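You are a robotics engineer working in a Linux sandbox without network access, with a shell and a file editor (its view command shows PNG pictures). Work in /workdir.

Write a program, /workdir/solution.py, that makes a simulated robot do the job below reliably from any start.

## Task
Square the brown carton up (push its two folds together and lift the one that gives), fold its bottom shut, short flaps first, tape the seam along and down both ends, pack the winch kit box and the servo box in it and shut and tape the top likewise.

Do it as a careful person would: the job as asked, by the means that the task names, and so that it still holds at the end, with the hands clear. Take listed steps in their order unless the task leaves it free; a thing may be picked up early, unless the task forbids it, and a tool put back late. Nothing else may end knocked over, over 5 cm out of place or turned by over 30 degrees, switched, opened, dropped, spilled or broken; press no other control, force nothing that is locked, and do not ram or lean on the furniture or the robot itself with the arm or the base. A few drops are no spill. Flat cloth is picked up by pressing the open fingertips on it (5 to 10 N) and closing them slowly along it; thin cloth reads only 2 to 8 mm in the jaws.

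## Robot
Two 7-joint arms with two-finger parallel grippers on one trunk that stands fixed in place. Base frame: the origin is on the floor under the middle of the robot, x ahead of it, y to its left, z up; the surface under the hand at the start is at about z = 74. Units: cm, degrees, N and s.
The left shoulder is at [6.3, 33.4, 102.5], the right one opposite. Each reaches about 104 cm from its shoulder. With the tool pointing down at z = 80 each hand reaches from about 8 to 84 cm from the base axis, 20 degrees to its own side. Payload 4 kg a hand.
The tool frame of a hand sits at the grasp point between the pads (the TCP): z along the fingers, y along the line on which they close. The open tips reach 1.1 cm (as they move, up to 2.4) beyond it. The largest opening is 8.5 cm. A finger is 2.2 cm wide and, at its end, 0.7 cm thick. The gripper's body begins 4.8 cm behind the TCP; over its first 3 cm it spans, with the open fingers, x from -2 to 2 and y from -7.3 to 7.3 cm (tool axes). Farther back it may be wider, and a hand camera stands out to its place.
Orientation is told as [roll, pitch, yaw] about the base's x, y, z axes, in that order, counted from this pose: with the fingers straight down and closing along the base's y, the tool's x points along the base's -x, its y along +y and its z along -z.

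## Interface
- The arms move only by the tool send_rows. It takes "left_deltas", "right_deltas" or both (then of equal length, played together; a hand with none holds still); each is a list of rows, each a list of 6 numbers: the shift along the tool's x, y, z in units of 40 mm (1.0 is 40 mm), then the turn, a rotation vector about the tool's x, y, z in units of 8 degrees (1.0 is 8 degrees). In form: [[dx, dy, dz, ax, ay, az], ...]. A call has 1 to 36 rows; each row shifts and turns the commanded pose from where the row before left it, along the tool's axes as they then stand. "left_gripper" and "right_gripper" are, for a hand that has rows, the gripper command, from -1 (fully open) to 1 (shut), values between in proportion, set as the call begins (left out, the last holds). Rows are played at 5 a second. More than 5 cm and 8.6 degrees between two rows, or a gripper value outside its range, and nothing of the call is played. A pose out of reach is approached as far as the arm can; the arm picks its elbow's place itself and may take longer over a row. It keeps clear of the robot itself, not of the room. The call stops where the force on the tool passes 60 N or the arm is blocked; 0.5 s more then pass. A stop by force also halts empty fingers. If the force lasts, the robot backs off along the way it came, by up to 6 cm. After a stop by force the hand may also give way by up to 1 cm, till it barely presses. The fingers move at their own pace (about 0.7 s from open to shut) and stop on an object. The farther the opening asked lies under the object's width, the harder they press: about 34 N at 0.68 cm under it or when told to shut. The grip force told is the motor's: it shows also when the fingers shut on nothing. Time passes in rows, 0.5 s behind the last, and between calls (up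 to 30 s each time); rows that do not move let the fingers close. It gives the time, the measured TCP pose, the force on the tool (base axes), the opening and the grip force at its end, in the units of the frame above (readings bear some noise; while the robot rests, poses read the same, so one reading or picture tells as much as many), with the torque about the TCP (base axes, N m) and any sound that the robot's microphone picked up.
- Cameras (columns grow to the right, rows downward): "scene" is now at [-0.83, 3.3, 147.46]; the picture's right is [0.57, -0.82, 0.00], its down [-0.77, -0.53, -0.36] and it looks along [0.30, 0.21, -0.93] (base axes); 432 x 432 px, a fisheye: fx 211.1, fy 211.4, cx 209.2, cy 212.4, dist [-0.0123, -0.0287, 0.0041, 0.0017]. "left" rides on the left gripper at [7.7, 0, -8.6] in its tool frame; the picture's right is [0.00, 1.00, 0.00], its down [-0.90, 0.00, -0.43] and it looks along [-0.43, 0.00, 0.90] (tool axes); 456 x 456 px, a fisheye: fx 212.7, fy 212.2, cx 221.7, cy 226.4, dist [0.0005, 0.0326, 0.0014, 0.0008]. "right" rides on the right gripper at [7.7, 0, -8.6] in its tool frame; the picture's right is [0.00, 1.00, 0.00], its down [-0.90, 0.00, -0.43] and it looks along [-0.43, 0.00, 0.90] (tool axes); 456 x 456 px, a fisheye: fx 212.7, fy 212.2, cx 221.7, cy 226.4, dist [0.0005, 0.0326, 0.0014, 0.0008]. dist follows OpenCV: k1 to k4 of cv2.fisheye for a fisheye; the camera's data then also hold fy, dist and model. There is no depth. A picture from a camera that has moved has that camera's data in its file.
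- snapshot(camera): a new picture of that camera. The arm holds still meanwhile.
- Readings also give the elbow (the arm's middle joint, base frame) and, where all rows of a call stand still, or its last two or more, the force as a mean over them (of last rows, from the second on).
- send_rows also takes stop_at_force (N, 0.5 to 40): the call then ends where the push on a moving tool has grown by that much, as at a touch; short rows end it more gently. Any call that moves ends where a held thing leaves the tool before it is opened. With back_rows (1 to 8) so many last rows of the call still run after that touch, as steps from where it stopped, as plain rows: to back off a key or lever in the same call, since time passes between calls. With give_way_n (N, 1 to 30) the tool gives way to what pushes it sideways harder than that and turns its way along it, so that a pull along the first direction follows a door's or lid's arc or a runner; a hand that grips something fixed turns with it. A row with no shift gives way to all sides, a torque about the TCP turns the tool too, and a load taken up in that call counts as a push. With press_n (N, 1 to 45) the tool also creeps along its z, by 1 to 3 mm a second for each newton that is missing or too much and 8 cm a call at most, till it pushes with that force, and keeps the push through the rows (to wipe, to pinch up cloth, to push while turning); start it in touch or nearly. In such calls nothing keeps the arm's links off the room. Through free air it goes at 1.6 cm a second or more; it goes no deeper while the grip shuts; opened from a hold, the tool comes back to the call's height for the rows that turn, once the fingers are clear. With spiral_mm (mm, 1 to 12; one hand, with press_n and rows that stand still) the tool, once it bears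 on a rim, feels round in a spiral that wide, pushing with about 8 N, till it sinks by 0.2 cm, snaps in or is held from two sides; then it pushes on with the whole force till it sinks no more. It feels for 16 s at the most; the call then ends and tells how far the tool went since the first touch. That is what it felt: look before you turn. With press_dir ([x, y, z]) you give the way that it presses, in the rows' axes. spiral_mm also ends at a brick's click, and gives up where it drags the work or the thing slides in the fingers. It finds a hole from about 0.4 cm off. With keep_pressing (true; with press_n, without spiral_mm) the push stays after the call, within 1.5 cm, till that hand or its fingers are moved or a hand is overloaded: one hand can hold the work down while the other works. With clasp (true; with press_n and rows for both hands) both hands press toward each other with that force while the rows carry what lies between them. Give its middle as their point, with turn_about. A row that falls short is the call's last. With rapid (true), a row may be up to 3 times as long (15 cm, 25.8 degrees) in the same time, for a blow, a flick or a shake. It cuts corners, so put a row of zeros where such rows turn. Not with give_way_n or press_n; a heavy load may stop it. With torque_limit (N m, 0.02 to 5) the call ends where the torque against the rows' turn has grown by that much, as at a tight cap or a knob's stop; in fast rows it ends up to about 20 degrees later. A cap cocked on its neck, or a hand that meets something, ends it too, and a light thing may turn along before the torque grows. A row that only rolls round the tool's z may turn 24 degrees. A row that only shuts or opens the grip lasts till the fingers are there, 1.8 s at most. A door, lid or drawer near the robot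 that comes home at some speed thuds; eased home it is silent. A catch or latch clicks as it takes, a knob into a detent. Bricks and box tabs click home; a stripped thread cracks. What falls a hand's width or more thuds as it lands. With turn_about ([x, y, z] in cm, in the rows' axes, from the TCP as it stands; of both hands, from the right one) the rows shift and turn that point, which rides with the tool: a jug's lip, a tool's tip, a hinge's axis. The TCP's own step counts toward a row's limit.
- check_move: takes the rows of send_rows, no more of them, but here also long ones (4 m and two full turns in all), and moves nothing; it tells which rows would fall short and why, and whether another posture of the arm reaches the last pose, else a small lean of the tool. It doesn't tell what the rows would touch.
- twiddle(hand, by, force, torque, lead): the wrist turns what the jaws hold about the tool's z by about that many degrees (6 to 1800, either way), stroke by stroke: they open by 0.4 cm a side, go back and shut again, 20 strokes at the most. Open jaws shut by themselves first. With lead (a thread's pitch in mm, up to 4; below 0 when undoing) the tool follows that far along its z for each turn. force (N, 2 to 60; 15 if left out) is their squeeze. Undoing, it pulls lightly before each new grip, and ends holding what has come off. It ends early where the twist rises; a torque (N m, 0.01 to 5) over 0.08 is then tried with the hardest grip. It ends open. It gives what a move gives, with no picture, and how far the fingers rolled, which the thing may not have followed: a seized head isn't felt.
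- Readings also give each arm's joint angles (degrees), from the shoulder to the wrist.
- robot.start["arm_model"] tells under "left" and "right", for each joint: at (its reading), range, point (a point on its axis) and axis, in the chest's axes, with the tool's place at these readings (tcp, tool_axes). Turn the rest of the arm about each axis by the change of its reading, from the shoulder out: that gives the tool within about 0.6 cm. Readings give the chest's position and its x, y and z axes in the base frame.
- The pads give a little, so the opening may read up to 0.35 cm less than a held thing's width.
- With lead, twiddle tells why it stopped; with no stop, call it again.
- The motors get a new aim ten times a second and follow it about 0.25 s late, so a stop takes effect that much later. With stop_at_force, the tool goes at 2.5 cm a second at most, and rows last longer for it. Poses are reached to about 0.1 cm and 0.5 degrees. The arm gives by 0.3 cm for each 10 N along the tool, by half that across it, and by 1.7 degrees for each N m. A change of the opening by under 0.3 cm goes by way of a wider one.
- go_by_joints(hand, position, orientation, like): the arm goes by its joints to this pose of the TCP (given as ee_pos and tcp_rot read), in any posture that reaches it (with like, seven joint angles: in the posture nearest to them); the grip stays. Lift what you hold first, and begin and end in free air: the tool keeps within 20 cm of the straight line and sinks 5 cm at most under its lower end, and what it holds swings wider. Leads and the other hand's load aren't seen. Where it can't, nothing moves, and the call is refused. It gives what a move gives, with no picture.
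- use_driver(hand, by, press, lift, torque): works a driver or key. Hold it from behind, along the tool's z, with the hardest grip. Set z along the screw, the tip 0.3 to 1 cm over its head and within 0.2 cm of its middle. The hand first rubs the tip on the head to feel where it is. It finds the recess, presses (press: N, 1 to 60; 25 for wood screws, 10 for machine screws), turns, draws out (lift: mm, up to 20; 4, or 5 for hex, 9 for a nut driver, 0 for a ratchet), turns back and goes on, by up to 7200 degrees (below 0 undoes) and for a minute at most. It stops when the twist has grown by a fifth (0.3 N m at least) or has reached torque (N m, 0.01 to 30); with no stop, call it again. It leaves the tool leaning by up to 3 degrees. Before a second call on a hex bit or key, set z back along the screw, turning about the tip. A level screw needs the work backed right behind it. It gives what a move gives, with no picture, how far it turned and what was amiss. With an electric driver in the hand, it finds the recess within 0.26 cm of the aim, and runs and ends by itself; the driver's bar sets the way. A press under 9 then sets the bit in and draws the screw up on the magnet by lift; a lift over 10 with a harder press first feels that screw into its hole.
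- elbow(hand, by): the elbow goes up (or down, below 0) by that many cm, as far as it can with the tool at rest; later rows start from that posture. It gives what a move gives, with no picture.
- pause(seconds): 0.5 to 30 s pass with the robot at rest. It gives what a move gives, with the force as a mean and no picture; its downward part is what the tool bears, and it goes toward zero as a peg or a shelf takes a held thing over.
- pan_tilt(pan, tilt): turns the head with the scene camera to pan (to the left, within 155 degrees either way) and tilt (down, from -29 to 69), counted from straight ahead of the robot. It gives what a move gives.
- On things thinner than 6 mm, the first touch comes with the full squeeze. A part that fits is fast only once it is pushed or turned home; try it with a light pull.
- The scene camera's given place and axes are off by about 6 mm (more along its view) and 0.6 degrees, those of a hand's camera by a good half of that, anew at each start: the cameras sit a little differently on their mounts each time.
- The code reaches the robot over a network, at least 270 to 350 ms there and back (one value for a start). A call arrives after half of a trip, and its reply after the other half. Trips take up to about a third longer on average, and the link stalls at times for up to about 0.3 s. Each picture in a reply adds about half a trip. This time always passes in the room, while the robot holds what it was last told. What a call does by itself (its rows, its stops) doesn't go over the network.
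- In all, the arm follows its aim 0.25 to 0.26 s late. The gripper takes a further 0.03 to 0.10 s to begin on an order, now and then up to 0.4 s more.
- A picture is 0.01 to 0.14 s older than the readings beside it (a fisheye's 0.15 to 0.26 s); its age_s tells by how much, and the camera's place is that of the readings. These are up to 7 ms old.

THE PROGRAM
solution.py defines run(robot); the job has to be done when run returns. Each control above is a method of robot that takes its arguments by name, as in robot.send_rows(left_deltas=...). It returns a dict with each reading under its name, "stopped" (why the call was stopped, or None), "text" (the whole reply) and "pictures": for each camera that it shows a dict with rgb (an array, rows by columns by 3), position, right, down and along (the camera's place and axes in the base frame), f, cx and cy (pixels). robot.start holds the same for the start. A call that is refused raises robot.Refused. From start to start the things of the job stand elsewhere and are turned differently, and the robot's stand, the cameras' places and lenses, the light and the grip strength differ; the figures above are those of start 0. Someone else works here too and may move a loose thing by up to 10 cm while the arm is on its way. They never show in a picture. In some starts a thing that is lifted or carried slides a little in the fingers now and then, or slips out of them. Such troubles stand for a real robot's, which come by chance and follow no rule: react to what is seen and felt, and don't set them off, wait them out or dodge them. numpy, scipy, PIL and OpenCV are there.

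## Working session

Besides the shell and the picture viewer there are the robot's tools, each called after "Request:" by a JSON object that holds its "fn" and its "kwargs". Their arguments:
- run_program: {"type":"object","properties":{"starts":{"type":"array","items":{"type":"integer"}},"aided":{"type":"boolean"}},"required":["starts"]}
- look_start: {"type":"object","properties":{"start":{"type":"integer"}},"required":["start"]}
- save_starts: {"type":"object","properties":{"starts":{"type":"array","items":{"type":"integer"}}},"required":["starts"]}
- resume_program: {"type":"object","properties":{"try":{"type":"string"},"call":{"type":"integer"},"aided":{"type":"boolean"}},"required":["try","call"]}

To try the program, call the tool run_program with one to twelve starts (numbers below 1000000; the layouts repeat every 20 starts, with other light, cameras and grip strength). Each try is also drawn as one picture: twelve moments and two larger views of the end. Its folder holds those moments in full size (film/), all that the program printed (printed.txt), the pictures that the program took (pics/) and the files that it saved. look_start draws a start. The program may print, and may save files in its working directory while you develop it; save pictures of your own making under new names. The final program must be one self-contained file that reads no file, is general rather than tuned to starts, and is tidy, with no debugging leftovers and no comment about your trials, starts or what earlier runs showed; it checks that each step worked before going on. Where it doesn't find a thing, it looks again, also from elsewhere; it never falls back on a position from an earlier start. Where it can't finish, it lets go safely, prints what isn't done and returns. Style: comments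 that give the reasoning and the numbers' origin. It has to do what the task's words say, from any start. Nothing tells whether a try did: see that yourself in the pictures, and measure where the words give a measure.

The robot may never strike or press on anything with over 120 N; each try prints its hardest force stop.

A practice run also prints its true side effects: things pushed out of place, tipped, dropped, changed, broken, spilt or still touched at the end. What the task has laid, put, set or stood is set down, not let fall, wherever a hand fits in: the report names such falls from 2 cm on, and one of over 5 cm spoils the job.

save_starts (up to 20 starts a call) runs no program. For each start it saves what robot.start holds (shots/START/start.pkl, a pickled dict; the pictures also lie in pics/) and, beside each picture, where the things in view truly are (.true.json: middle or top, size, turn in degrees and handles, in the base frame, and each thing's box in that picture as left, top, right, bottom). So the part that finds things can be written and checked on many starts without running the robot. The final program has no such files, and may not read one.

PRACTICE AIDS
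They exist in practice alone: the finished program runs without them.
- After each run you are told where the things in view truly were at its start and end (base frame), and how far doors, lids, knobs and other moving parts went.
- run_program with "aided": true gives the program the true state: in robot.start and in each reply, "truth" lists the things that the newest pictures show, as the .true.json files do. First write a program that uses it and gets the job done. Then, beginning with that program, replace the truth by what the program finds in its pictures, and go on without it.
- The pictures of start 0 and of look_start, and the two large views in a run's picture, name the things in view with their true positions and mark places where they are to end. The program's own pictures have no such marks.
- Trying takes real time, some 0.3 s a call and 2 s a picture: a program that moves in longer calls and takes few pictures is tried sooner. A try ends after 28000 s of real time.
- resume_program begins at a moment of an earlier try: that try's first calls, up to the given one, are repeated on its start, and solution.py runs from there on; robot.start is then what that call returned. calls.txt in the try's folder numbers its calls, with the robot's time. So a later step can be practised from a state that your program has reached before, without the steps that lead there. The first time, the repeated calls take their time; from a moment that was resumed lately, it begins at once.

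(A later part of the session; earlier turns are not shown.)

```bash
cd /workdir; ls; ls dev; cat dev/base.py
```

```text
crop.py
dev
last.sh
lg.sh
mk.sh
mont.py
pics
runs
shots
solution.py
start0
tmp
base.py
close.py
e1.py
e10.py
e11.py
e12.py
e13.py
e14.py
e15.py
e16.py
e17.py
e18.py
e19.py
e2.py
e20.py
e21.py
e22.py
e23.py
e24.py
e25.py
e26.py
e27.py
e3.py
e4.py
e5.py
e6.py
e7.py
e8.py
e9.py
flap.py
gun.py
kin.py
lay.py
sq.py
turn.py
vis.py
import math, time, json, pickle
import numpy as np
import cv2
from scipy.spatial.transform import Rotation as Rot, Slerp
from PIL import Image
np.set_printoptions(precision=2, suppress=True, linewidth=160)
R0 = np.diag([-1.0, 1.0, -1.0])
def V(*a): return np.array(a, float)
def unit(v): v=np.asarray(v,float); return v/np.linalg.norm(v)
def rot(axis, deg): return Rot.from_rotvec(unit(axis)*math.radians(deg)).as_matrix()
X,Y,Z=np.eye(3)
def frame(z, y=None, x=None):
    z=unit(z)
    if y is not None:
        y=unit(np.asarray(y,float)-z*np.dot(y,z)); x=np.cross(y,z)
    else:
        x=unit(np.asarray(x,float)-z*np.dot(x,z)); y=np.cross(z,x)
    return np.column_stack([x,y,z])
def rpy2R(r): return Rot.from_euler('xyz', r, degrees=True).as_matrix()@R0
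def R2rpy(R): return Rot.from_matrix(R@R0).as_euler('xyz', degrees=True)
class Bot:
    def __init__(s, robot):
        s.r=robot; s.last=robot.start; s.cmd={}
        for h in ('left','right'): s.cmd[h]=s.pose(h)
        s.n=0; s.held={}; s.arm={h:Arm(robot.start,h) for h in s.cmd} if 'arm_model' in robot.start else {h:Arm(ARM0,h) for h in s.cmd}
    def pose(s,h): return np.array(s.last[h+'_ee_pos'],float), rpy2R(s.last[h+'_tcp_rot'])
    def force(s,h): return np.array(s.last[h+'_wrist_force'],float)
    def gap(s,h): return s.last[h+'_finger_gap']
    def call(s,name,**k):
        r=getattr(s.r,name)(**k)
        if 'left_ee_pos' in r: s.last=r
        s.n+=1
        ex=[l for l in r.get('text','').split('\n') if not l.startswith(('left_','right_','time_s','chest','head','truth','left joints','right joints','stopped','stops so far')) and l.strip()]
        if ex: log('TEXT',s.n,ex[:3])
        return r
    def rows(s,h,path):
        p,R=s.cmd[h]; out=[]
        for q,Q in path:
            out.append(list(R.T@(q-p)/4)+list(Rot.from_matrix(R.T@Q).as_rotvec(degrees=True)/8))
            p,R=q,Q
        return [[float(x) for x in r] for r in out]
    def play(s,paths,grip={},**k):
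        n=max(len(p) for p in paths.values())
        paths={h:list(p)+[p[-1]]*(n-len(p)) for h,p in paths.items()}
        for i in range(0,n,36):
            a={h+'_deltas':s.rows(h,p[i:i+36]) for h,p in paths.items()}
            a.update({h+'_gripper':g for h,g in grip.items()})
            r=s.call('send_rows',**a,**k)
            for h,p in paths.items():
                s.cmd[h]=p[i:i+36][-1]
                if r['stopped'] or 'press_n' in k or 'give_way_n' in k: s.cmd[h]=s.pose(h)
            for h in paths:
                e=np.linalg.norm(s.pose(h)[0]-s.cmd[h][0])
                if e>1.5: log('LAG',h,round(e,1),r[h+'_joint angles'],r['text'][:150] if not r['text'].startswith('time') else '')
                if not s.held.get(h) and np.linalg.norm(s.force(h))<2.5: s.cmd[h]=s.pose(h)
            if r['stopped'] and 'left the tool' in r['stopped'] and not any(s.held.get(h) for h in paths):
                return s.play({h:s.line(h,*p[i+int(np.argmin([np.linalg.norm(q-s.cmd[h][0]) for q,_ in p[i:i+36]])):]) for h,p in paths.items()},grip,**k)
            if r['stopped']: log('STOP',r['stopped'][:70]); break
        return r
    def line(s,h,*wps,step=4.0,turn=8.0,start=None):
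        p,R=start or s.cmd[h]; path=[]
        for q,Q in wps:
            q=p if q is None else np.asarray(q,float); Q=R if Q is None else Q
            rv=Rot.from_matrix(R.T@Q).as_rotvec()
            n=max(1,math.ceil(np.linalg.norm(q-p)/step),math.ceil(math.degrees(np.linalg.norm(rv))/turn))
            for i in range(1,n+1):
                path.append((p+(q-p)*i/n, R@Rot.from_rotvec(rv*i/n).as_matrix()))
            p,R=q,Q
        return path
    def move(s,h,p=None,R=None,grip=None,step=4.0,turn=8.0,**k):
        return s.play({h:s.line(h,(p,R),step=step,turn=turn)},{} if grip is None else {h:grip},**k)
    def grip(s,h,g,n=1): return s.play({h:[s.cmd[h]]*n},{h:g})
    def joints(s,h,p,R,like=None):
        k=dict(hand=h,position=[float(x) for x in p],orientation=[float(x) for x in R2rpy(R)])
        if like is not None: k['like']=[float(x) for x in like]
        r=s.call('go_by_joints',**k); s.cmd[h]=s.pose(h); return r
    def snap(s,cam,name=None):
        r=s.r.snapshot(camera=cam); pic=r['pictures'][cam]
        if name:
            Image.fromarray(pic['rgb']).save(name+'.png'); pickle.dump(pic,open(name+'.pkl','wb'))
        if 'truth' in r: s.truth=r['truth']
        return pic
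    def show(s,tag='',hs=('left','right'),q=False):
        l=s.last; t=f"[{tag}] #{s.n}"
        for h in hs:
            t+=f" {h[0].upper()} {np.round(l[h+'_ee_pos'],1).tolist()} F{l[h+'_wrist_force']} g{l[h+'_finger_gap']}"
            if q: t+=f" q{np.round(l[h+'_joint angles']).astype(int).tolist()}"
        log(t)
    def q(s,h): return np.array(s.last[h+'_joint angles'],float)
    def enter(s,h,*wps):
        path=[wps[0]]+s.line(h,*wps[1:],start=wps[0])
        r=s.arm[h].best(path,s.q(h))
        log('enter',h,[(round(a[0]),round(a[1]),np.round(a[2]).astype(int).tolist()) for a in r[:1]])
        s.joints(h,*wps[0],like=r[0][2]); s.move(h,*wps[0])
def log(*a):
    print(*a,file=open('log.txt','a'))
def look_R(d, up=Z):
    """tool rotation so that the camera looks along d with picture-up = up"""
    d=unit(d); dn=-unit(up-d*np.dot(up,d)); rt=np.cross(dn,d)
    C=np.column_stack([rt,dn,d]); Ct=np.column_stack([[0,1,0],[-.902,0,-.4317],[-.4317,0,.902]])
    U,_,Wt=np.linalg.svd(C@Ct.T); return U@Wt
CAM=V(7.7,0,-8.6)
def look_pose(c,t,up=Z):
    R=look_R(np.asarray(t,float)-c,up); return np.asarray(c,float)-R@CAM,R
def things(tr):
    if isinstance(tr,dict): tr=tr['things']
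    return {t['name']:t for t in tr}
def state(b,tag='',cams=('scene',)):
    T={}
    for c in cams:
        b.snap(c,tag+'_'+c if tag else None); T.update(things(b.truth))
    s=f'<{tag}> '
    for n,t in sorted(T.items()):
        if 'now' in t: s+=n.replace('brown carton ','').replace(' flap','').replace('bottom','B').replace('top','T').replace(' wall','W').replace(' ','')+f"={t['now']:.0f} "
    for n,t in T.items():
        if n=='brown carton': s+=f"| {t['centre']} yaw {t['yaw']} tilt {t['tilt']}"
        elif 'tape' in n and 'gun' not in n: s+='\n    '+str({k:v for k,v in t.items() if k not in('box',)})
    log(s)
    return T
ARM0={'arm_model': {'left': {'at': [0.3, 34.49, -42.75, 70.79, 22.79, 83.01, 139.45], 'range': [[-175.0, 175.0], [-126.0, 126.0], [-175.0, 175.0], [2.0, 145.0], [-175.0, 175.0], [-117.0, 117.0], [-175.0, 175.0]], 'point': [[6.0, 33.0, -12.84], [6.0, 33.54, 0.0], [17.92, 34.11, 17.34], [29.47, 33.58, 34.92], [44.84, 19.67, 32.64], [52.82, 12.83, 31.35], [52.81, 12.81, 14.6]], 'axis': [[0.0, 0.0, -1.0], [0.0053, 1.0, 0.0], [0.5663, -0.003, 0.8242], [0.5634, 0.7313, -0.3844], [0.7544, -0.645, -0.1215], [0.6498, 0.7601, 0.0], [0.0001, -0.0001, -1.0]], 'slides': [False, False, False, False, False, False, False], 'tcp': [52.81, 12.81, 0.4], 'tool_axes': [[-1.0, -0.0004, -0.0001], [-0.0004, 1.0, -0.0001], [0.0001, -0.0001, -1.0]]}, 'right': {'at': [-39.38, 32.76, -79.32, 84.62, 32.15, 88.76, 141.26], 'range': [[-175.0, 175.0], [-126.0, 126.0], [-175.0, 175.0], [2.0, 145.0], [-175.0, 175.0], [-117.0, 117.0], [-175.0, 175.0]], 'point': [[6.0, -33.0, -12.84], [5.66, -33.42, 0.0], [14.05, -41.13, 17.69], [22.52, -47.93, 35.72], [38.44, -34.46, 35.63], [46.69, -27.82, 35.41], [46.7, -27.8, 18.66]], 'axis': [[0.0, 0.0, 1.0], [0.6344, 0.773, 0.0], [-0.4182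, 0.3433, -0.841], [-0.5212, 0.6675, 0.5317], [-0.7799, -0.6256, 0.0209], [-0.6257, 0.78, -0.0003], [-0.0008, -0.0002, 1.0]], 'slides': [False, False, False, False, False, False, False], 'tcp': [46.71, -27.8, 4.46], 'tool_axes': [[-1.0, 0.0, -0.0008], [0.0, 1.0, 0.0002], [0.0008, 0.0002, -1.0]]}}, 'chest position': [0.0, -0.01, 102.48]}
def tilt(inward,deg):
    a=math.radians(deg); return frame(-Z*math.cos(a)+inward*math.sin(a),x=-inward*math.cos(a)-Z*math.sin(a))
def corner(R): return R[:,2]*2.4-R[:,0]*1.1

def G(gap): return float(1-2*gap/8.5)
def tiplen(gap): return float(np.interp(gap,[0,3,5,7,8.5],[2.4,2.3,2.05,1.6,1.1]))
```

```bash
cd /workdir; cat dev/kin.py dev/gun.py
```

```text
def _rod(a,t):
    c,s=math.cos(t),math.sin(t); x,y,z=a; C=1-c
    return np.array([[c+x*x*C,x*y*C-z*s,x*z*C+y*s],[y*x*C+z*s,c+y*y*C,y*z*C-x*s],[z*x*C-y*s,z*y*C+x*s,c+z*z*C]])
def _log(R):
    v=np.array([R[2,1]-R[1,2],R[0,2]-R[2,0],R[1,0]-R[0,1]])/2; s=np.linalg.norm(v); c=(np.trace(R)-1)/2
    if s<1e-6: return v if c>0 else Rot.from_matrix(R).as_rotvec()
    return v/s*math.atan2(s,c)
class Arm:
    def __init__(s,start,h):
        m=start['arm_model'][h]; o=np.array(start['chest position'])
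        s.at=np.array(m['at']); s.lim=np.array(m['range']); s.pt=np.array(m['point'])+o
        s.ax=np.array([unit(a) for a in m['axis']]); s.tcp=np.array(m['tcp'])+o
        U,_,W=np.linalg.svd(np.array(m['tool_axes']).T); s.R=U@W; s.side=1 if h=='left' else -1
        s.mid=s.lim.mean(1); s.half=(s.lim[:,1]-s.lim[:,0])/2
    def fk(s,q):
        R=np.eye(3); t=np.zeros(3); P=np.empty((7,3)); A=np.empty((7,3)); d=np.radians(q-s.at)
        for i in range(7):
            P[i]=R@s.pt[i]+t; A[i]=R@s.ax[i]
            R=R@_rod(s.ax[i],d[i]); t=P[i]-R@s.pt[i]
        return R@s.tcp+t,R@s.R,P,A
    def ik(s,p,R,q,iters=40,centre=0.0):
        q=np.array(q,float)
        for it in range(iters):
            t,Q,P,A=s.fk(q); e=np.r_[(p-t)/30,_log(R@Q.T)]
            n=np.linalg.norm(e)
            if n<3e-4 and (not centre or it>iters-15): break
            J=np.vstack([np.cross(A,t-P).T/30,A.T]); Ji=J.T@np.linalg.inv(J@J.T+1e-3*np.eye(6))
            dq=Ji@(e*min(1,.5/max(n,1e-9)))
            if centre and it<=iters-15:
                u=np.clip((q-s.mid)/s.half,-1.3,1.3); g=-centre*(u**5+.08*u)
                dq+=g-Ji@(J@g)
            q=q+np.degrees(dq)
            if centre: q[::2]=(q[::2]+180)%360-180
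        return q,n<3e-3
    def margin(s,q): return float(np.min(s.half-np.abs(q-s.mid)))
    def postures(s,p,R,n=24):
        rng=np.random.default_rng(0); out=[]
        for k in range(n):
            q=np.array([rng.uniform(-90,90),rng.uniform(10,90),rng.uniform(-120,120),90,rng.uniform(-80,80),70,rng.uniform(-150,150)])
            q,ok=s.ik(p,R,q,60,.3)
            if ok and s.margin(q)>3 and q[5]>0: out.append(q)
        return out
    def track(s,q,path):
        qs=[]
        for p,R in path:
            q,ok=s.ik(p,R,q,10)
            if not ok: return None
            qs.append(q)
        return np.array(qs)
    def best(s,path,qnow=None):
        res=[]
        for q in s.postures(*path[0]):
            qs=s.track(q,path)
            if qs is None: continue
            m=min(s.margin(x) for x in qs); el=np.array([s.fk(x)[2][3] for x in qs[::3]])
            sc=min(m,25)+min(el[:,2].min()-105,15)*.5+min((el[:,1]*s.side).min()-25,5)*.7
            if s.side>0: sc-=3*max(0,el[:,1].max()-42)
            if qnow is not None: sc-=np.abs(q-qnow).sum()*.01
            res.append((sc,m,q,el[0]))
        res.sort(key=lambda r:-r[0]); return res
def gunR(beta,pull=-X):
    """tool rotation with gun upright; u points away from pull, beta below level"""
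    a=math.radians(beta); u=-pull*math.cos(a)-Z*math.sin(a); w=-pull*math.sin(a)+Z*math.cos(a)
    return np.column_stack([-u,w,-np.cross(u,w)])
ROLLER=V(-19.6,-3.35,0)
def gunpose(c,beta,pull=-X):
    R=gunR(beta,pull); return c-R@ROLLER,R
```

```bash
cd /workdir; for f in e24 e25 e26 e27; do echo "#### $f"; cat dev/$f.py; done
```

```text
#### e24
GR=rot(Y,17)@rot(Z,180); ROLLER=V(-18.9,-3.35,.7)
def gp(c,e,s,z,be,side=0):
    R=gunR(be,-e); return c+e*s+Z*z+np.cross(Z,e)*side-R@ROLLER,R@GR
def about(a,b,k,n):
    (p0,R0_),(p1,R1)=a,b
    rv=Rot.from_matrix(R0_.T@R1).as_rotvec(); out=[]
    for u in np.linspace(0,1,n+1)[1:]:
        R=R0_@Rot.from_rotvec(rv*u).as_matrix(); out.append(((p0+R0_@k)*(1-u)+(p1+R1@k)*u-R@k,R))
    return out
def run(robot):
    b=Bot(robot)
    ef=rot(Z,-5)@X; el=np.cross(Z,ef)
    c=V(44.85,-12.7,0); to=V(46,-12,0); psi=12
    b.play({h:b.line(h,(b.cmd[h][0]+Z*10+Y*S[h]*10,None)) for h in S})
    T=swivel(b,c,el,to,95+psi)
    c=(V(*T['brown carton front bottom flap']['centre'])+V(*T['brown carton back bottom flap']['centre']))/2; c[2]=91.72; log('c',c)
    e=rot(Z,psi+.5)@X; el=np.cross(Z,e)
    longs(b,c,e); c[2]=91.9
    g=lambda s,z,be:gp(c,e,s,z,be)
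    u=rot(Z,14)@X; w=np.cross(Z,u)
    p=V(48,-48.9,77.6)-u*4.8-w*1.7; R=frame(-Z,y=w)@GR
    b.enter('left',(V(45,20,104),b.cmd['left'][1])); b.grip('right',G(6)); b.joints('right',p+Z*12,R,like=[-50,60,-58,90,50,85,-10]); b.show('over',q=True)
    b.move('right',p,R,step=2); b.show('at'); b.grip('right',1); b.held['right']=True; b.show('gun',q=True); b.snap('right','grasp')
    Rg=frame(-Z,y=rot(Z,-25)@Y); M=(V(54,-26,106)-Rg@ROLLER,Rg@GR)
    path=b.line('right',(p+Z*2,R),step=.5)+b.line('right',(p+Z*8,R),(V(36,p[1]+3,102),R),M,step=3,turn=6,start=(p+Z*2,R))+about(M,g(4,14,90),V(0,0,-10),24)
    b.play({'right':path}); b.move('right',*g(15,9,90),step=3); b.show('lift',q=True); state(b,'up',('scene','right'))
    # left hold, finger line 45 deg to the seam, leaning
    d=rot(Z,135)@e; RL=tilt(-d,20); pl=c-e*6.5-RL@V(1.1,0,tiplen(8))
    b.grip('left',G(8)); b.enter('left',(pl+Z*12,RL),(pl,RL),(c+el*6,tilt(-el,35)))
    b.move('left',pl+Z*6); b.move('left',pl,step=.4)
    b.play({'left':[b.cmd['left']]*4},press_n=14,press_dir=[float(x) for x in RL.T@-Z],keep_pressing=True); b.show('hold',q=True); state(b,'hold')
    b.move('right',*g(14.5,-5.5,90),step=2); b.move('right',*g(11,-5.5,90),step=.3,stop_at_force=3); b.show('wall',q=True)
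    s0=(b.pose('right')[0]-g(0,0,90)[0])@e; log('s0',s0); k=.9; s0-=1.2
    path=b.line('right',g(s0+k,-5.5,90),g(s0+k,0,90),step=.5)+[g(s0+k*math.cos(a),k*math.sin(a),90) for a in np.radians(np.arange(15,91,15))]
    b.play({'right':path}); b.move('right',*g(3,k,90),step=.7); b.show('top'); state(b,'t1')
    b.grip('left',G(8.5)); b.move('left',b.cmd['left'][0]+Z*5,step=1.5)
    R=tilt(-el,35); p=c+el*5.8-R@V(1.1,0,tiplen(7))
    b.play({'left':b.line('left',(b.cmd['left'][0]+el*12+Z*3,None),(p+Z*5+el*5,R),(p+Z*1,R),step=3)},{'left':G(7)})
    b.play({'left':[b.cmd['left']]*7},press_n=10,press_dir=[float(x) for x in R.T@-Z],keep_pressing=True); b.show('hold2'); state(b,'t2')
    s1=s0-22.7
    k=.7; b.move('right',*g(s1+3,k,42),step=.7,turn=2.5); b.show('near',q=True); state(b,'t3')
    path=b.line('right',g(s1,k,42),step=.5)+[g(s1-k*math.sin(a),k*math.cos(a),42) for a in np.radians(np.arange(15,91,15))]
    b.play({'right':path}); b.show('corner'); state(b,'t4')
    b.move('right',*g(s1-k,-6.5,42),step=.5); b.show('down',q=True); state(b,'t5')
    for be in (48,54,60,66,72,80):
        a=math.radians(be); off=max(k,-1.2*math.cos(a)+2.45*math.sin(a)+.2,-10.5*math.cos(a)+5.95*math.sin(a)+(5.6**2-min(5.6,10.5*math.sin(a)+5.95*math.cos(a)-6.5)**2)**.5)
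        b.move('right',*g(s1-off,-6.5,be),step=.5,turn=2); b.show(f'b{be}'); state(b,f'b{be}')
    b.move('right',*g(s1-6,-2,75),step=1); b.show('away'); state(b,'t6')
#### e25
GR=rot(Y,17)@rot(Z,180); ROLLER=V(-18.9,-3.35,.7)
def gp(c,e,s,z,be,side=0):
    R=gunR(be,-e); return c+e*s+Z*z+np.cross(Z,e)*side-R@ROLLER,R@GR
def run(robot):
    b=Bot(robot); b.held['right']=True
    c=V(45.5,-12,91.9); e=rot(Z,12.7)@X; el=np.cross(Z,e)
    g=lambda s,z,be:gp(c,e,s,z,be)
    b.cmd['right']=g(15,9,90)
    d=rot(Z,135)@e; RL=tilt(-d,20); pl=c-e*6.5-RL@V(1.1,0,tiplen(8)); RL=RL@rot(Z,180)
    R=tilt(-el,35); p=c+el*5.8-R@V(1.1,0,tiplen(7)); R=R@rot(Z,180)
    b.grip('left',G(8)); b.enter('left',(pl+Z*12+el*18,RL),(pl+Z*12,RL),(pl,RL),(p,R))
    b.move('left',pl+Z*12); b.move('left',pl+Z*6); b.move('left',pl,step=.4)
    b.play({'left':[b.cmd['left']]*4},press_n=14,press_dir=[float(x) for x in RL.T@-Z],keep_pressing=True); b.show('hold',q=True); state(b,'hold')
    b.move('right',*g(14.5,-6,90),step=2); b.move('right',*g(11,-6,90),step=.3,stop_at_force=3); b.show('wall',q=True)
    s0=(b.pose('right')[0]-g(0,0,90)[0])@e; log('s0',s0); k=.9; s0-=1.2; b.cmd['right']=b.pose('right')
    path=b.line('right',g(s0+k,-6,90),g(s0+k,0,90),step=.5)+[g(s0+k*math.cos(a),k*math.sin(a),90) for a in np.radians(np.arange(15,91,15))]
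    b.play({'right':path}); b.move('right',*g(5,k,90),step=.7); b.show('top'); state(b,'t1')
    b.grip('left',G(8.5)); b.move('left',b.cmd['left'][0]+Z*5,step=1.5)
    b.play({'left':b.line('left',(b.cmd['left'][0]+el*12+Z*3,None),(p+Z*5+el*5+e*0,R),(p+Z*1,R),step=3)},{'left':G(7)})
    b.play({'left':[b.cmd['left']]*7},press_n=12,press_dir=[float(x) for x in R.T@-Z],keep_pressing=True); b.show('hold2',q=True); state(b,'t2')
    for s,be,k in ((0,75,.8),(-4,60,.7),(-8,45,.5)):
        b.move('right',*g(s,k,be),step=.7,turn=2.5); b.show('near',q=True)
    state(b,'t3')
#### e26
GR=rot(Y,17)@rot(Z,180); ROLLER=V(-18.9,-3.35,.7)
def gp(c,e,s,z,be,side=0):
    R=gunR(be,-e); return c+e*s+Z*z+np.cross(Z,e)*side-R@ROLLER,R@GR
def run(robot):
    b=Bot(robot); b.held['right']=True; h='right'
    c=V(45.5,-12,91.9); e=rot(Z,12.7)@X; el=np.cross(Z,e)
    g=lambda s,z,be:gp(c,e,s,z,be)
    def at():
        p,R=b.pose(h); r=p+R@GR.T@ROLLER-c; return r@e,r[2],r@el
    def sh(t): log(t,np.round(at(),2),'F',np.round([b.force(h)@e,b.force(h)[2]+4.3],1),b.gap(h),b.force('left'))
    def press(path,n,d): b.play({h:path},press_n=n,press_dir=[float(x) for x in b.cmd[h][1].T@d])
    s1=-11.23; k=.8; B=42
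    path=b.line(h,g(-9,k,B),g(s1,k,B),step=.5,turn=2)+[g(s1-k*math.sin(a),k*math.cos(a),B) for a in np.radians(np.arange(15,91,15))]
    b.play({h:path}); sh('corner')
    b.move(h,*g(s1-k,-1,B),step=.5); sh('d1')
    s=at()[0]; b.cmd[h]=b.pose(h); press(b.line(h,g(s,-6.5,B),step=.5),4,e); sh('down'); state(b,'t5')
    for be in (48,54,60,66,72,78):
        s=at()[0]; press(b.line(h,g(s,-6.3,be),step=.5,turn=1.5),4,e); sh(f'b{be}')
    state(b,'t6')
    b.move(h,*g(s1-5,-3,78),step=.5); sh('away'); b.move(h,*g(s1-6,8,78),step=1); sh('up'); state(b,'t7',('scene','left'))
#### e27
GR=rot(Y,17)@rot(Z,180); ROLLER=V(-18.9,-3.35,.7)
def gp(c,e,s,z,be,side=0):
    R=gunR(be,-e); return c+e*s+Z*z+np.cross(Z,e)*side-R@ROLLER,R@GR
def run(robot):
    b=Bot(robot); b.held['right']=True; h='right'
    c=V(45.5,-12,91.9); e=rot(Z,12.7)@X; el=np.cross(Z,e)
    g=lambda s,z,be:gp(c,e,s,z,be)
    def at():
        p,R=b.pose(h); r=p+R@GR.T@ROLLER-c; return r@e,r[2],r@el
    def sh(t): log(t,np.round(at(),2),'F',np.round([b.force(h)@e,b.force(h)[2]+4.3],1),b.gap(h),b.force('left'))
    def press(path,n,d): b.play({h:path},press_n=n,press_dir=[float(x) for x in b.cmd[h][1].T@d])
    b.cmd[h]=g(-8,.8,45); sh('start')
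    b.move(h,*g(-8,1.6,45),step=.3); sh('lift'); b.cmd[h]=b.pose(h)
    b.move(h,*g(-8,1.0,45),step=.3); sh('1.0')
    b.move(h,*g(-9,1.0,45),step=.5); sh('-9')
    b.move(h,*g(-9.5,1.0,42),step=.5); sh('42')
    b.move(h,*g(-10,1.0,36),step=.5,turn=2); sh('36')
    s1=-11.23; k=1.0; B=36
    b.move(h,*g(s1,k,B),step=.5); sh('edge')
    for a in np.radians([30,60,90]):
        b.move(h,*g(s1-k*math.sin(a),k*math.cos(a),B),step=.3); sh('arc')
    for d in (.5,1,1.5,2,2.5,3,4,5,6):
        b.move(h,*g(s1-k,-d,B),step=.3); sh(f'd{d}')
    state(b,'t5')
```

```bash
cd /workdir; for f in sq e11 turn flap e16 close; do echo "#### $f"; cat dev/$f.py; done; cat mk.sh lg.sh last.sh; ls runs | tail -5
```

```text
#### sq
def square(b,c,el,over=150,dbg=True):
    RL=tilt(-el,7); RR=tilt(el,-2)
    pl=c+el*11.0-corner(RL)+Z*.32; pr=c-el*27-corner(RR)+Z*.2
    b.play({h:[b.cmd[h]] for h in b.cmd},{'left':1,'right':1})
    b.enter('right',(pr+Z*20,RR),(pr,RR),(pr+el*10+Z*15,tilt(el,-38)),(pr+el*20+Z*8,tilt(el,-45))); b.enter('left',(pl+Z*20,RL),(pl,RL),(pl-el*8,tilt(-el,42)))
    b.play({'left':b.line('left',(pl+Z*3+el*.5,RL),(pl+el*.5,RL),(pl,RL),step=2),'right':b.line('right',(pr+Z*3,RR),(pr,RR),step=2)}); b.show('at')
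    b.move('right',pr+el*3,stop_at_force=4,step=.3)
    d=[float(x) for x in RR.T@el]
    b.move('right',b.cmd['right'][0]+Z*2.5,RR,step=.2,press_n=28,press_dir=d); b.show(f'up')
    b.move('right',b.cmd['right'][0]+Z*3,RR,step=.3,press_n=8,press_dir=d); b.show(f'up')
    if dbg: state(b,f'u')
    A0=c+el*11.0; side=V(-1.1,0,1.7)
    p,R=b.pose('right'); C=p+R@side; log('C',(C-A0)@el,C[2]-74)
    def poses(a):
        A=A0-el*np.interp(a,[20,110],[0,9]); r=math.radians(a)
        D=math.hypot(22+15*math.cos(r),15*math.sin(r))+.3; g=math.atan2(15*math.sin(r),22+15*math.cos(r))+math.radians(2)
        C=A+D*(-math.cos(g)*el+math.sin(g)*Z)+Z*.4
        RR=tilt(el,-math.degrees(g)*np.interp(a,[20,40],[.2,1]))
        tl=np.interp(a,[70,110],[7,40]); RL=tilt(-el,tl); h=.1+2.2*math.sin(math.radians(tl))
        return (A+Z*h+el*np.interp(a,[45,90,115],[0,.35,1.0])-corner(RL),RL),(C-RR@side,RR)
    for a0,a1 in ((23,45),(45,70),(70,90),(90,110)):
        ps=[poses(a) for a in np.arange(a0,a1+.1,2)]
        b.play({'left':[p[0] for p in ps],'right':[p[1] for p in ps]}); b.show(str(a1))
        if dbg: state(b,f'a{a1}')
    p,R=b.cmd['right']
    b.move('right',p-Z*3,step=.2,stop_at_force=3); b.show('down')
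    if dbg: state(b,'d1')
    p,R=b.cmd['right']; pl,RL=b.cmd['left']
    def arc(a): r=math.radians(a); return 15*(-math.cos(r)*el+math.sin(r)*Z)
    path=lambda a0,a1:[(p+arc(a)-arc(110)-Z*.2,R) for a in np.arange(a0,a1+.1,2)]
    b.play({'right':path(112,120),'left':b.line('left',(pl+el*4+Z*1.5,RL),step=1)}); b.show('120')
    if dbg: state(b,'d2')
    b.move('left',pl+el*14+Z*14)
    b.play({'right':path(122,over)}); b.show('over')
    if dbg: state(b,'d3')
    b.play({'right':path(100,over)[::-1]}); b.move('right',b.cmd['right'][0]-el*8+Z*3); b.show('off')
    state(b,'d4')
#### e11
def run(robot):
    b=Bot(robot)
    ef=rot(Z,-5)@X; el=np.cross(Z,ef)
    p,R=b.cmd['right']; pl,RL=b.cmd['left']
    def arc(a): r=math.radians(a); return 15*(-math.cos(r)*el+math.sin(r)*Z)
    path=lambda a0,a1:[(p+arc(a)-arc(116),R) for a in np.arange(a0,a1+.1,1.5)]
    b.move('left',pl+el*10+Z*12)
    b.play({'right':path(117,140)},stop_at_force=10); b.show('over'); state(b,'d3')
    b.play({'right':path(120,132)[::-1]}); b.show('120'); state(b)
    b.play({'right':path(105,120)[::-1]}); b.show('105'); state(b)
    b.move('right',b.cmd['right'][0]-el*3+Z*1.2,step=.5); b.show('off'); state(b)
    b.move('right',b.cmd['right'][0]-el*3+Z*.3,step=.5); b.show('off'); state(b)
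    b.move('right',b.cmd['right'][0]-el*3+Z*.3,step=.5); b.show('off'); state(b)
    b.move('right',b.cmd['right'][0]-el*5+Z*2,step=.5); b.show('off'); state(b,'d4')
    b.call('pause',seconds=20); state(b)
#### turn
def turn(b,c,el,hw,a0,a1,to,gap=5,force=8,top=92):
    """c: clasp point on the axis; el: axis to the left; hands roll from a0 to a1 (0: cameras up)"""
    def pose(h,mid,ang,out=0):
        s=1 if h=='left' else -1; t=np.interp(abs(ang),[0,20,80,100,160,180],[20,20,0,0,-30,-30])
        R=rot(el,ang)@frame(-s*el,x=Z)@rot(Y,-t); t=math.radians(t)
        return mid+s*el*(hw+out)+rot(el,ang)@Z*math.sin(t)*tiplen(gap)+s*el*(tiplen(gap)*math.cos(t)+1.1*abs(math.sin(t))),R
    n=int(abs(a1-a0)/5)
    way_=[(c+Z*(top-c[2])*u,a0) for u in np.linspace(0,1,7)[1:]]
    way_+=[(V(*(c+(to-c)*u)[:2],top),a0+(a1-a0)*u) for u in np.linspace(0,1,n+1)[1:]]
    way_+=[(V(*to[:2],z),a1) for z in np.linspace(top,to[2]+1,7)[1:]]
    b.play({h:[b.cmd[h]] for h in b.cmd},{h:G(gap) for h in b.cmd})
    for h in ('right','left'):
        p,R=pose(h,c,a0,3); b.enter(h,(p+Z*18,R),(p,R),*[pose(h,m,a) for m,a in way_[5::3]])
    b.play({h:b.line(h,pose(h,c,a0,3),pose(h,c,a0,1.2),step=2.5) for h in b.cmd})
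    b.play({h:b.line(h,pose(h,c,a0,-1.5),step=.3) for h in b.cmd},stop_at_force=2.5); b.show('touch'); state(b,'q0')
    def go(ws,m0,a0):
        for i in range(0,len(ws),36):
            for h in b.cmd: b.cmd[h]=pose(h,m0,a0)
            r=b.play({h:[pose(h,m,a) for m,a in ws[i:i+36]] for h in b.cmd},clasp=True,press_n=force); m0,a0=ws[i:i+36][-1]
            log([l for l in r['text'].split('\n') if not l.startswith(('left_','right_','time','chest','head','truth'))][:3])
    go([(c,a0)]*4,c,a0); b.show('clasp'); state(b)
    go(way_,c,a0); b.show('turned',q=True); state(b,'q1')
    go([(to+Z*z,a1) for z in (.7,.4,.1,-.1)],to+Z,a1); b.show('down'); state(b,'q2')
    b.play({h:b.line(h,(b.cmd[h][0]+el*(3 if h=='left' else -3),None),step=.7) for h in b.cmd}); b.show('off'); T=state(b,'q3')
    b.play({h:b.line(h,(b.cmd[h][0]+el*(3 if h=='left' else -3)+Z*22,None)) for h in b.cmd})
    return T
#### flap
def flap_pose(H,inward,f,r,lean=20,clear=0):
    a=math.radians(f); u=Z*math.cos(a)+inward*math.sin(a); n=-inward*math.cos(a)+Z*math.sin(a)
    R=tilt(inward,lean)
    return H+u*r+n*(.18+clear+1.1*abs(R[:,0]@n))-R[:,2]*2.4,R
#### e16
def run(robot):
    b=Bot(robot)
    ef=rot(Z,-5)@X; el=np.cross(Z,ef)
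    c=V(44.85,-12.7,91.35); S={'left':1,'right':-1}
    P=lambda h,f,cl=0:flap_pose(c+S[h]*el*11.15,-S[h]*el,f,5.5,np.interp(f,[100,150,165],[20,8,3]),clear=cl)
    def go(f0,f1,**k): b.play({h:[P(h,f) for f in np.linspace(f0,f1,16)] for h in S},**k)
    go(0,60)
    for f in (145,152,160,168):
        go(60,f); b.show(); state(b); go(f,60); state(b)
#### close
S={'left':1,'right':-1}
DELTA=20
def swivel(b,c,el,to,deg):
    h='right'; ef=np.cross(el,Z)
    def pose(u):
        Q=rot(Z,deg*u); n=Q@-ef
        return V(*(c+(to-c)*u+n*7.67)[:2],96.2),frame(-Z,y=n)
    path=[pose(u) for u in np.linspace(0,1,30)]
    p,R=path[0]
    b.grip(h,G(4)); b.enter(h,(p+Z*10,R),*path[::3])
    b.move(h,p,R,step=2); b.grip(h,1)
    b.play({h:path})
    b.grip(h,G(3)); b.move(h,b.cmd[h][0]+Z*10); return state(b,'sw')
def longs(b,c,e):
    el=np.cross(Z,e)
    P=lambda h,f,cl=0:flap_pose(c+S[h]*el*7.67,-S[h]*el,f,5.0,30,clear=cl)
    b.play({h:[b.cmd[h]] for h in S},{h:1 for h in S})
    for h in ('right','left'):
        p,R=P(h,0,2); b.enter(h,(p+Z*8,R),(p,R),P(h,90))
    b.play({h:b.line(h,P(h,0,2),P(h,0,.3),step=2) for h in S})
    b.play({h:[P(h,f) for f in np.arange(0,99,4)] for h in S}); b.show('long'); state(b)
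    b.play({h:[P(h,f) for f in np.arange(96,30,-8)]+b.line(h,(P(h,30)[0]+Z*10+el*S[h]*10,None),start=P(h,32)) for h in S})
def gp(c,e,s,z,be,side=0):
    R=gunR(be,-e); return c+e*s+Z*z+np.cross(Z,e)*side-R@ROLLER,R@rot(Y,DELTA)
def take_gun(b,g,yaw,c,e):
    u=rot(Z,yaw)@X; w=np.cross(Z,u)
    p=g-u*5.5-w*1.7; R=frame(-Z,y=w)@rot(Y,DELTA)
    up=[(p+Z*12,R),gp(c,e,-4,-3,75,-22),gp(c,e,8,8,88,-10),gp(c,e,14,6,90)]
    b.grip('right',G(6)); b.enter('right',(p+Z*12,R),(p,R),*up,gp(c,e,12.5,-5,90),gp(c,e,4,1.2,85),gp(c,e,-12,1.2,47),gp(c,e,-12.5,-7,47))
    b.move('right',p,R,step=2); b.grip('right',1); b.held['right']=True; b.show('gun',q=True)
    return up
def hold(b,c,e):
    R=frame(-Z,x=-e); p=c-e*7
    b.grip('left',G(6.5)); b.enter('left',(p+Z*12,R),(p,R),(c+np.cross(Z,e)*6,tilt(-np.cross(Z,e),35)))
    b.move('left',p+Z*7); b.move('left',p+Z*1.6,step=.4)
    b.play({'left':[b.cmd['left']]*4},press_n=16,keep_pressing=True); b.show('hold')
#!/bin/bash
cat dev/base.py dev/kin.py "$@" > solution.py && python3 -c "import ast;ast.parse(open('solution.py').read())"
#!/bin/bash
date +%T; sed -e 's/[a-z]*[BT]=-*0 //g' $(/workdir/last.sh)/log.txt | grep -v '^STOP stopped in row .*changed' | cut -c1-${1:-260}
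#!/bin/bash
ls -d /workdir/runs/* | sort | tail -1
035_start12
036_start12
037_start12
038_start12
039_start12
```

```bash
cd /workdir; cat runs/039/*/log.txt 2>/dev/null || find runs/039 | head -30; ./lg.sh 200
```

```text
21:09:21
start [-8.05  1.11  0.08] F [0.2 2.2] 2.22 [-0.1  0.6 11.2]
lift [-8.18  1.87  0.07] F [0.1 0.8] 2.22 [-0.3  1.5 12.3]
1.0 [-7.89  1.09  0.03] F [0.6 2.9] 2.22 [-1.4  0.8 12.6]
-9 [-8.68  1.12  0.02] F [0.5 2.4] 2.22 [-0.7  0.5 11.4]
42 [-9.29  1.08  0.06] F [-0.   3.5] 2.22 [ 0.3  0.5 11.7]
36 [-9.74  1.1   0.06] F [-0.7  2.2] 2.22 [-0.3 -0.3 12. ]
edge [-11.09   1.08   0.  ] F [0.4 2.2] 2.22 [-0.4  1.2 13.2]
arc [-11.69   0.85   0.1 ] F [-0.3  2.7] 2.22 [ 0.3  1.3 11.1]
arc [-12.02   0.63   0.02] F [-0.5 -0.1] 2.22 [-0.3  1.1 12. ]
arc [-12.29   0.16   0.08] F [-1.8  3. ] 2.22 [-0.2  0.4 12.1]
TEXT 10 ['heard: snap, rip']
d0.5 [-12.51  -0.6    0.13] F [-2.3  0.6] 2.22 [ 0.3  1.4 12.7]
TEXT 11 ['heard: rip']
d1 [-12.5   -0.8    0.14] F [-6.7  5.4] 2.22 [ 0.2  0.4 12.4]
d1.5 [-12.52  -0.89   0.29] F [-9.8 12.3] 2.22 [ 0.   1.  11.6]
d2 [-12.6   -1.06   0.44] F [-12.7  17.9] 2.22 [ 0.4  0.2 11.1]
d2.5 [-12.65  -1.18   0.55] F [-15.   20.8] 2.22 [ 0.7  0.2 11.3]
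d3 [-12.43  -1.43   0.56] F [-14.2  23.5] 2.25 [ 2.9  0.3 11.1]
d4 [-12.5   -2.27   0.61] F [-16.7  23.2] 2.36 [ 4.5  0.7 10.5]
LAG right 1.6 [-66.9, 83.1, -66.0, 131.4, -14.4, 60.8, 1.2] 
d5 [-12.71  -3.19   0.62] F [-22.4  25.5] 2.51 [ 5.9  1.6 11.4]
d6 [-12.58  -4.22   0.59] F [-21.1  23.6] 2.65 [ 5.5  3.5 11.6]
<t5> backB=90 backW=92 frontB=90 leftB=91 leftW=88 rightB=90 rightW=88 | [49.2, -19.3, 86.6] yaw 15.0 tilt 90find: ‘runs/039’: No such file or directory
```

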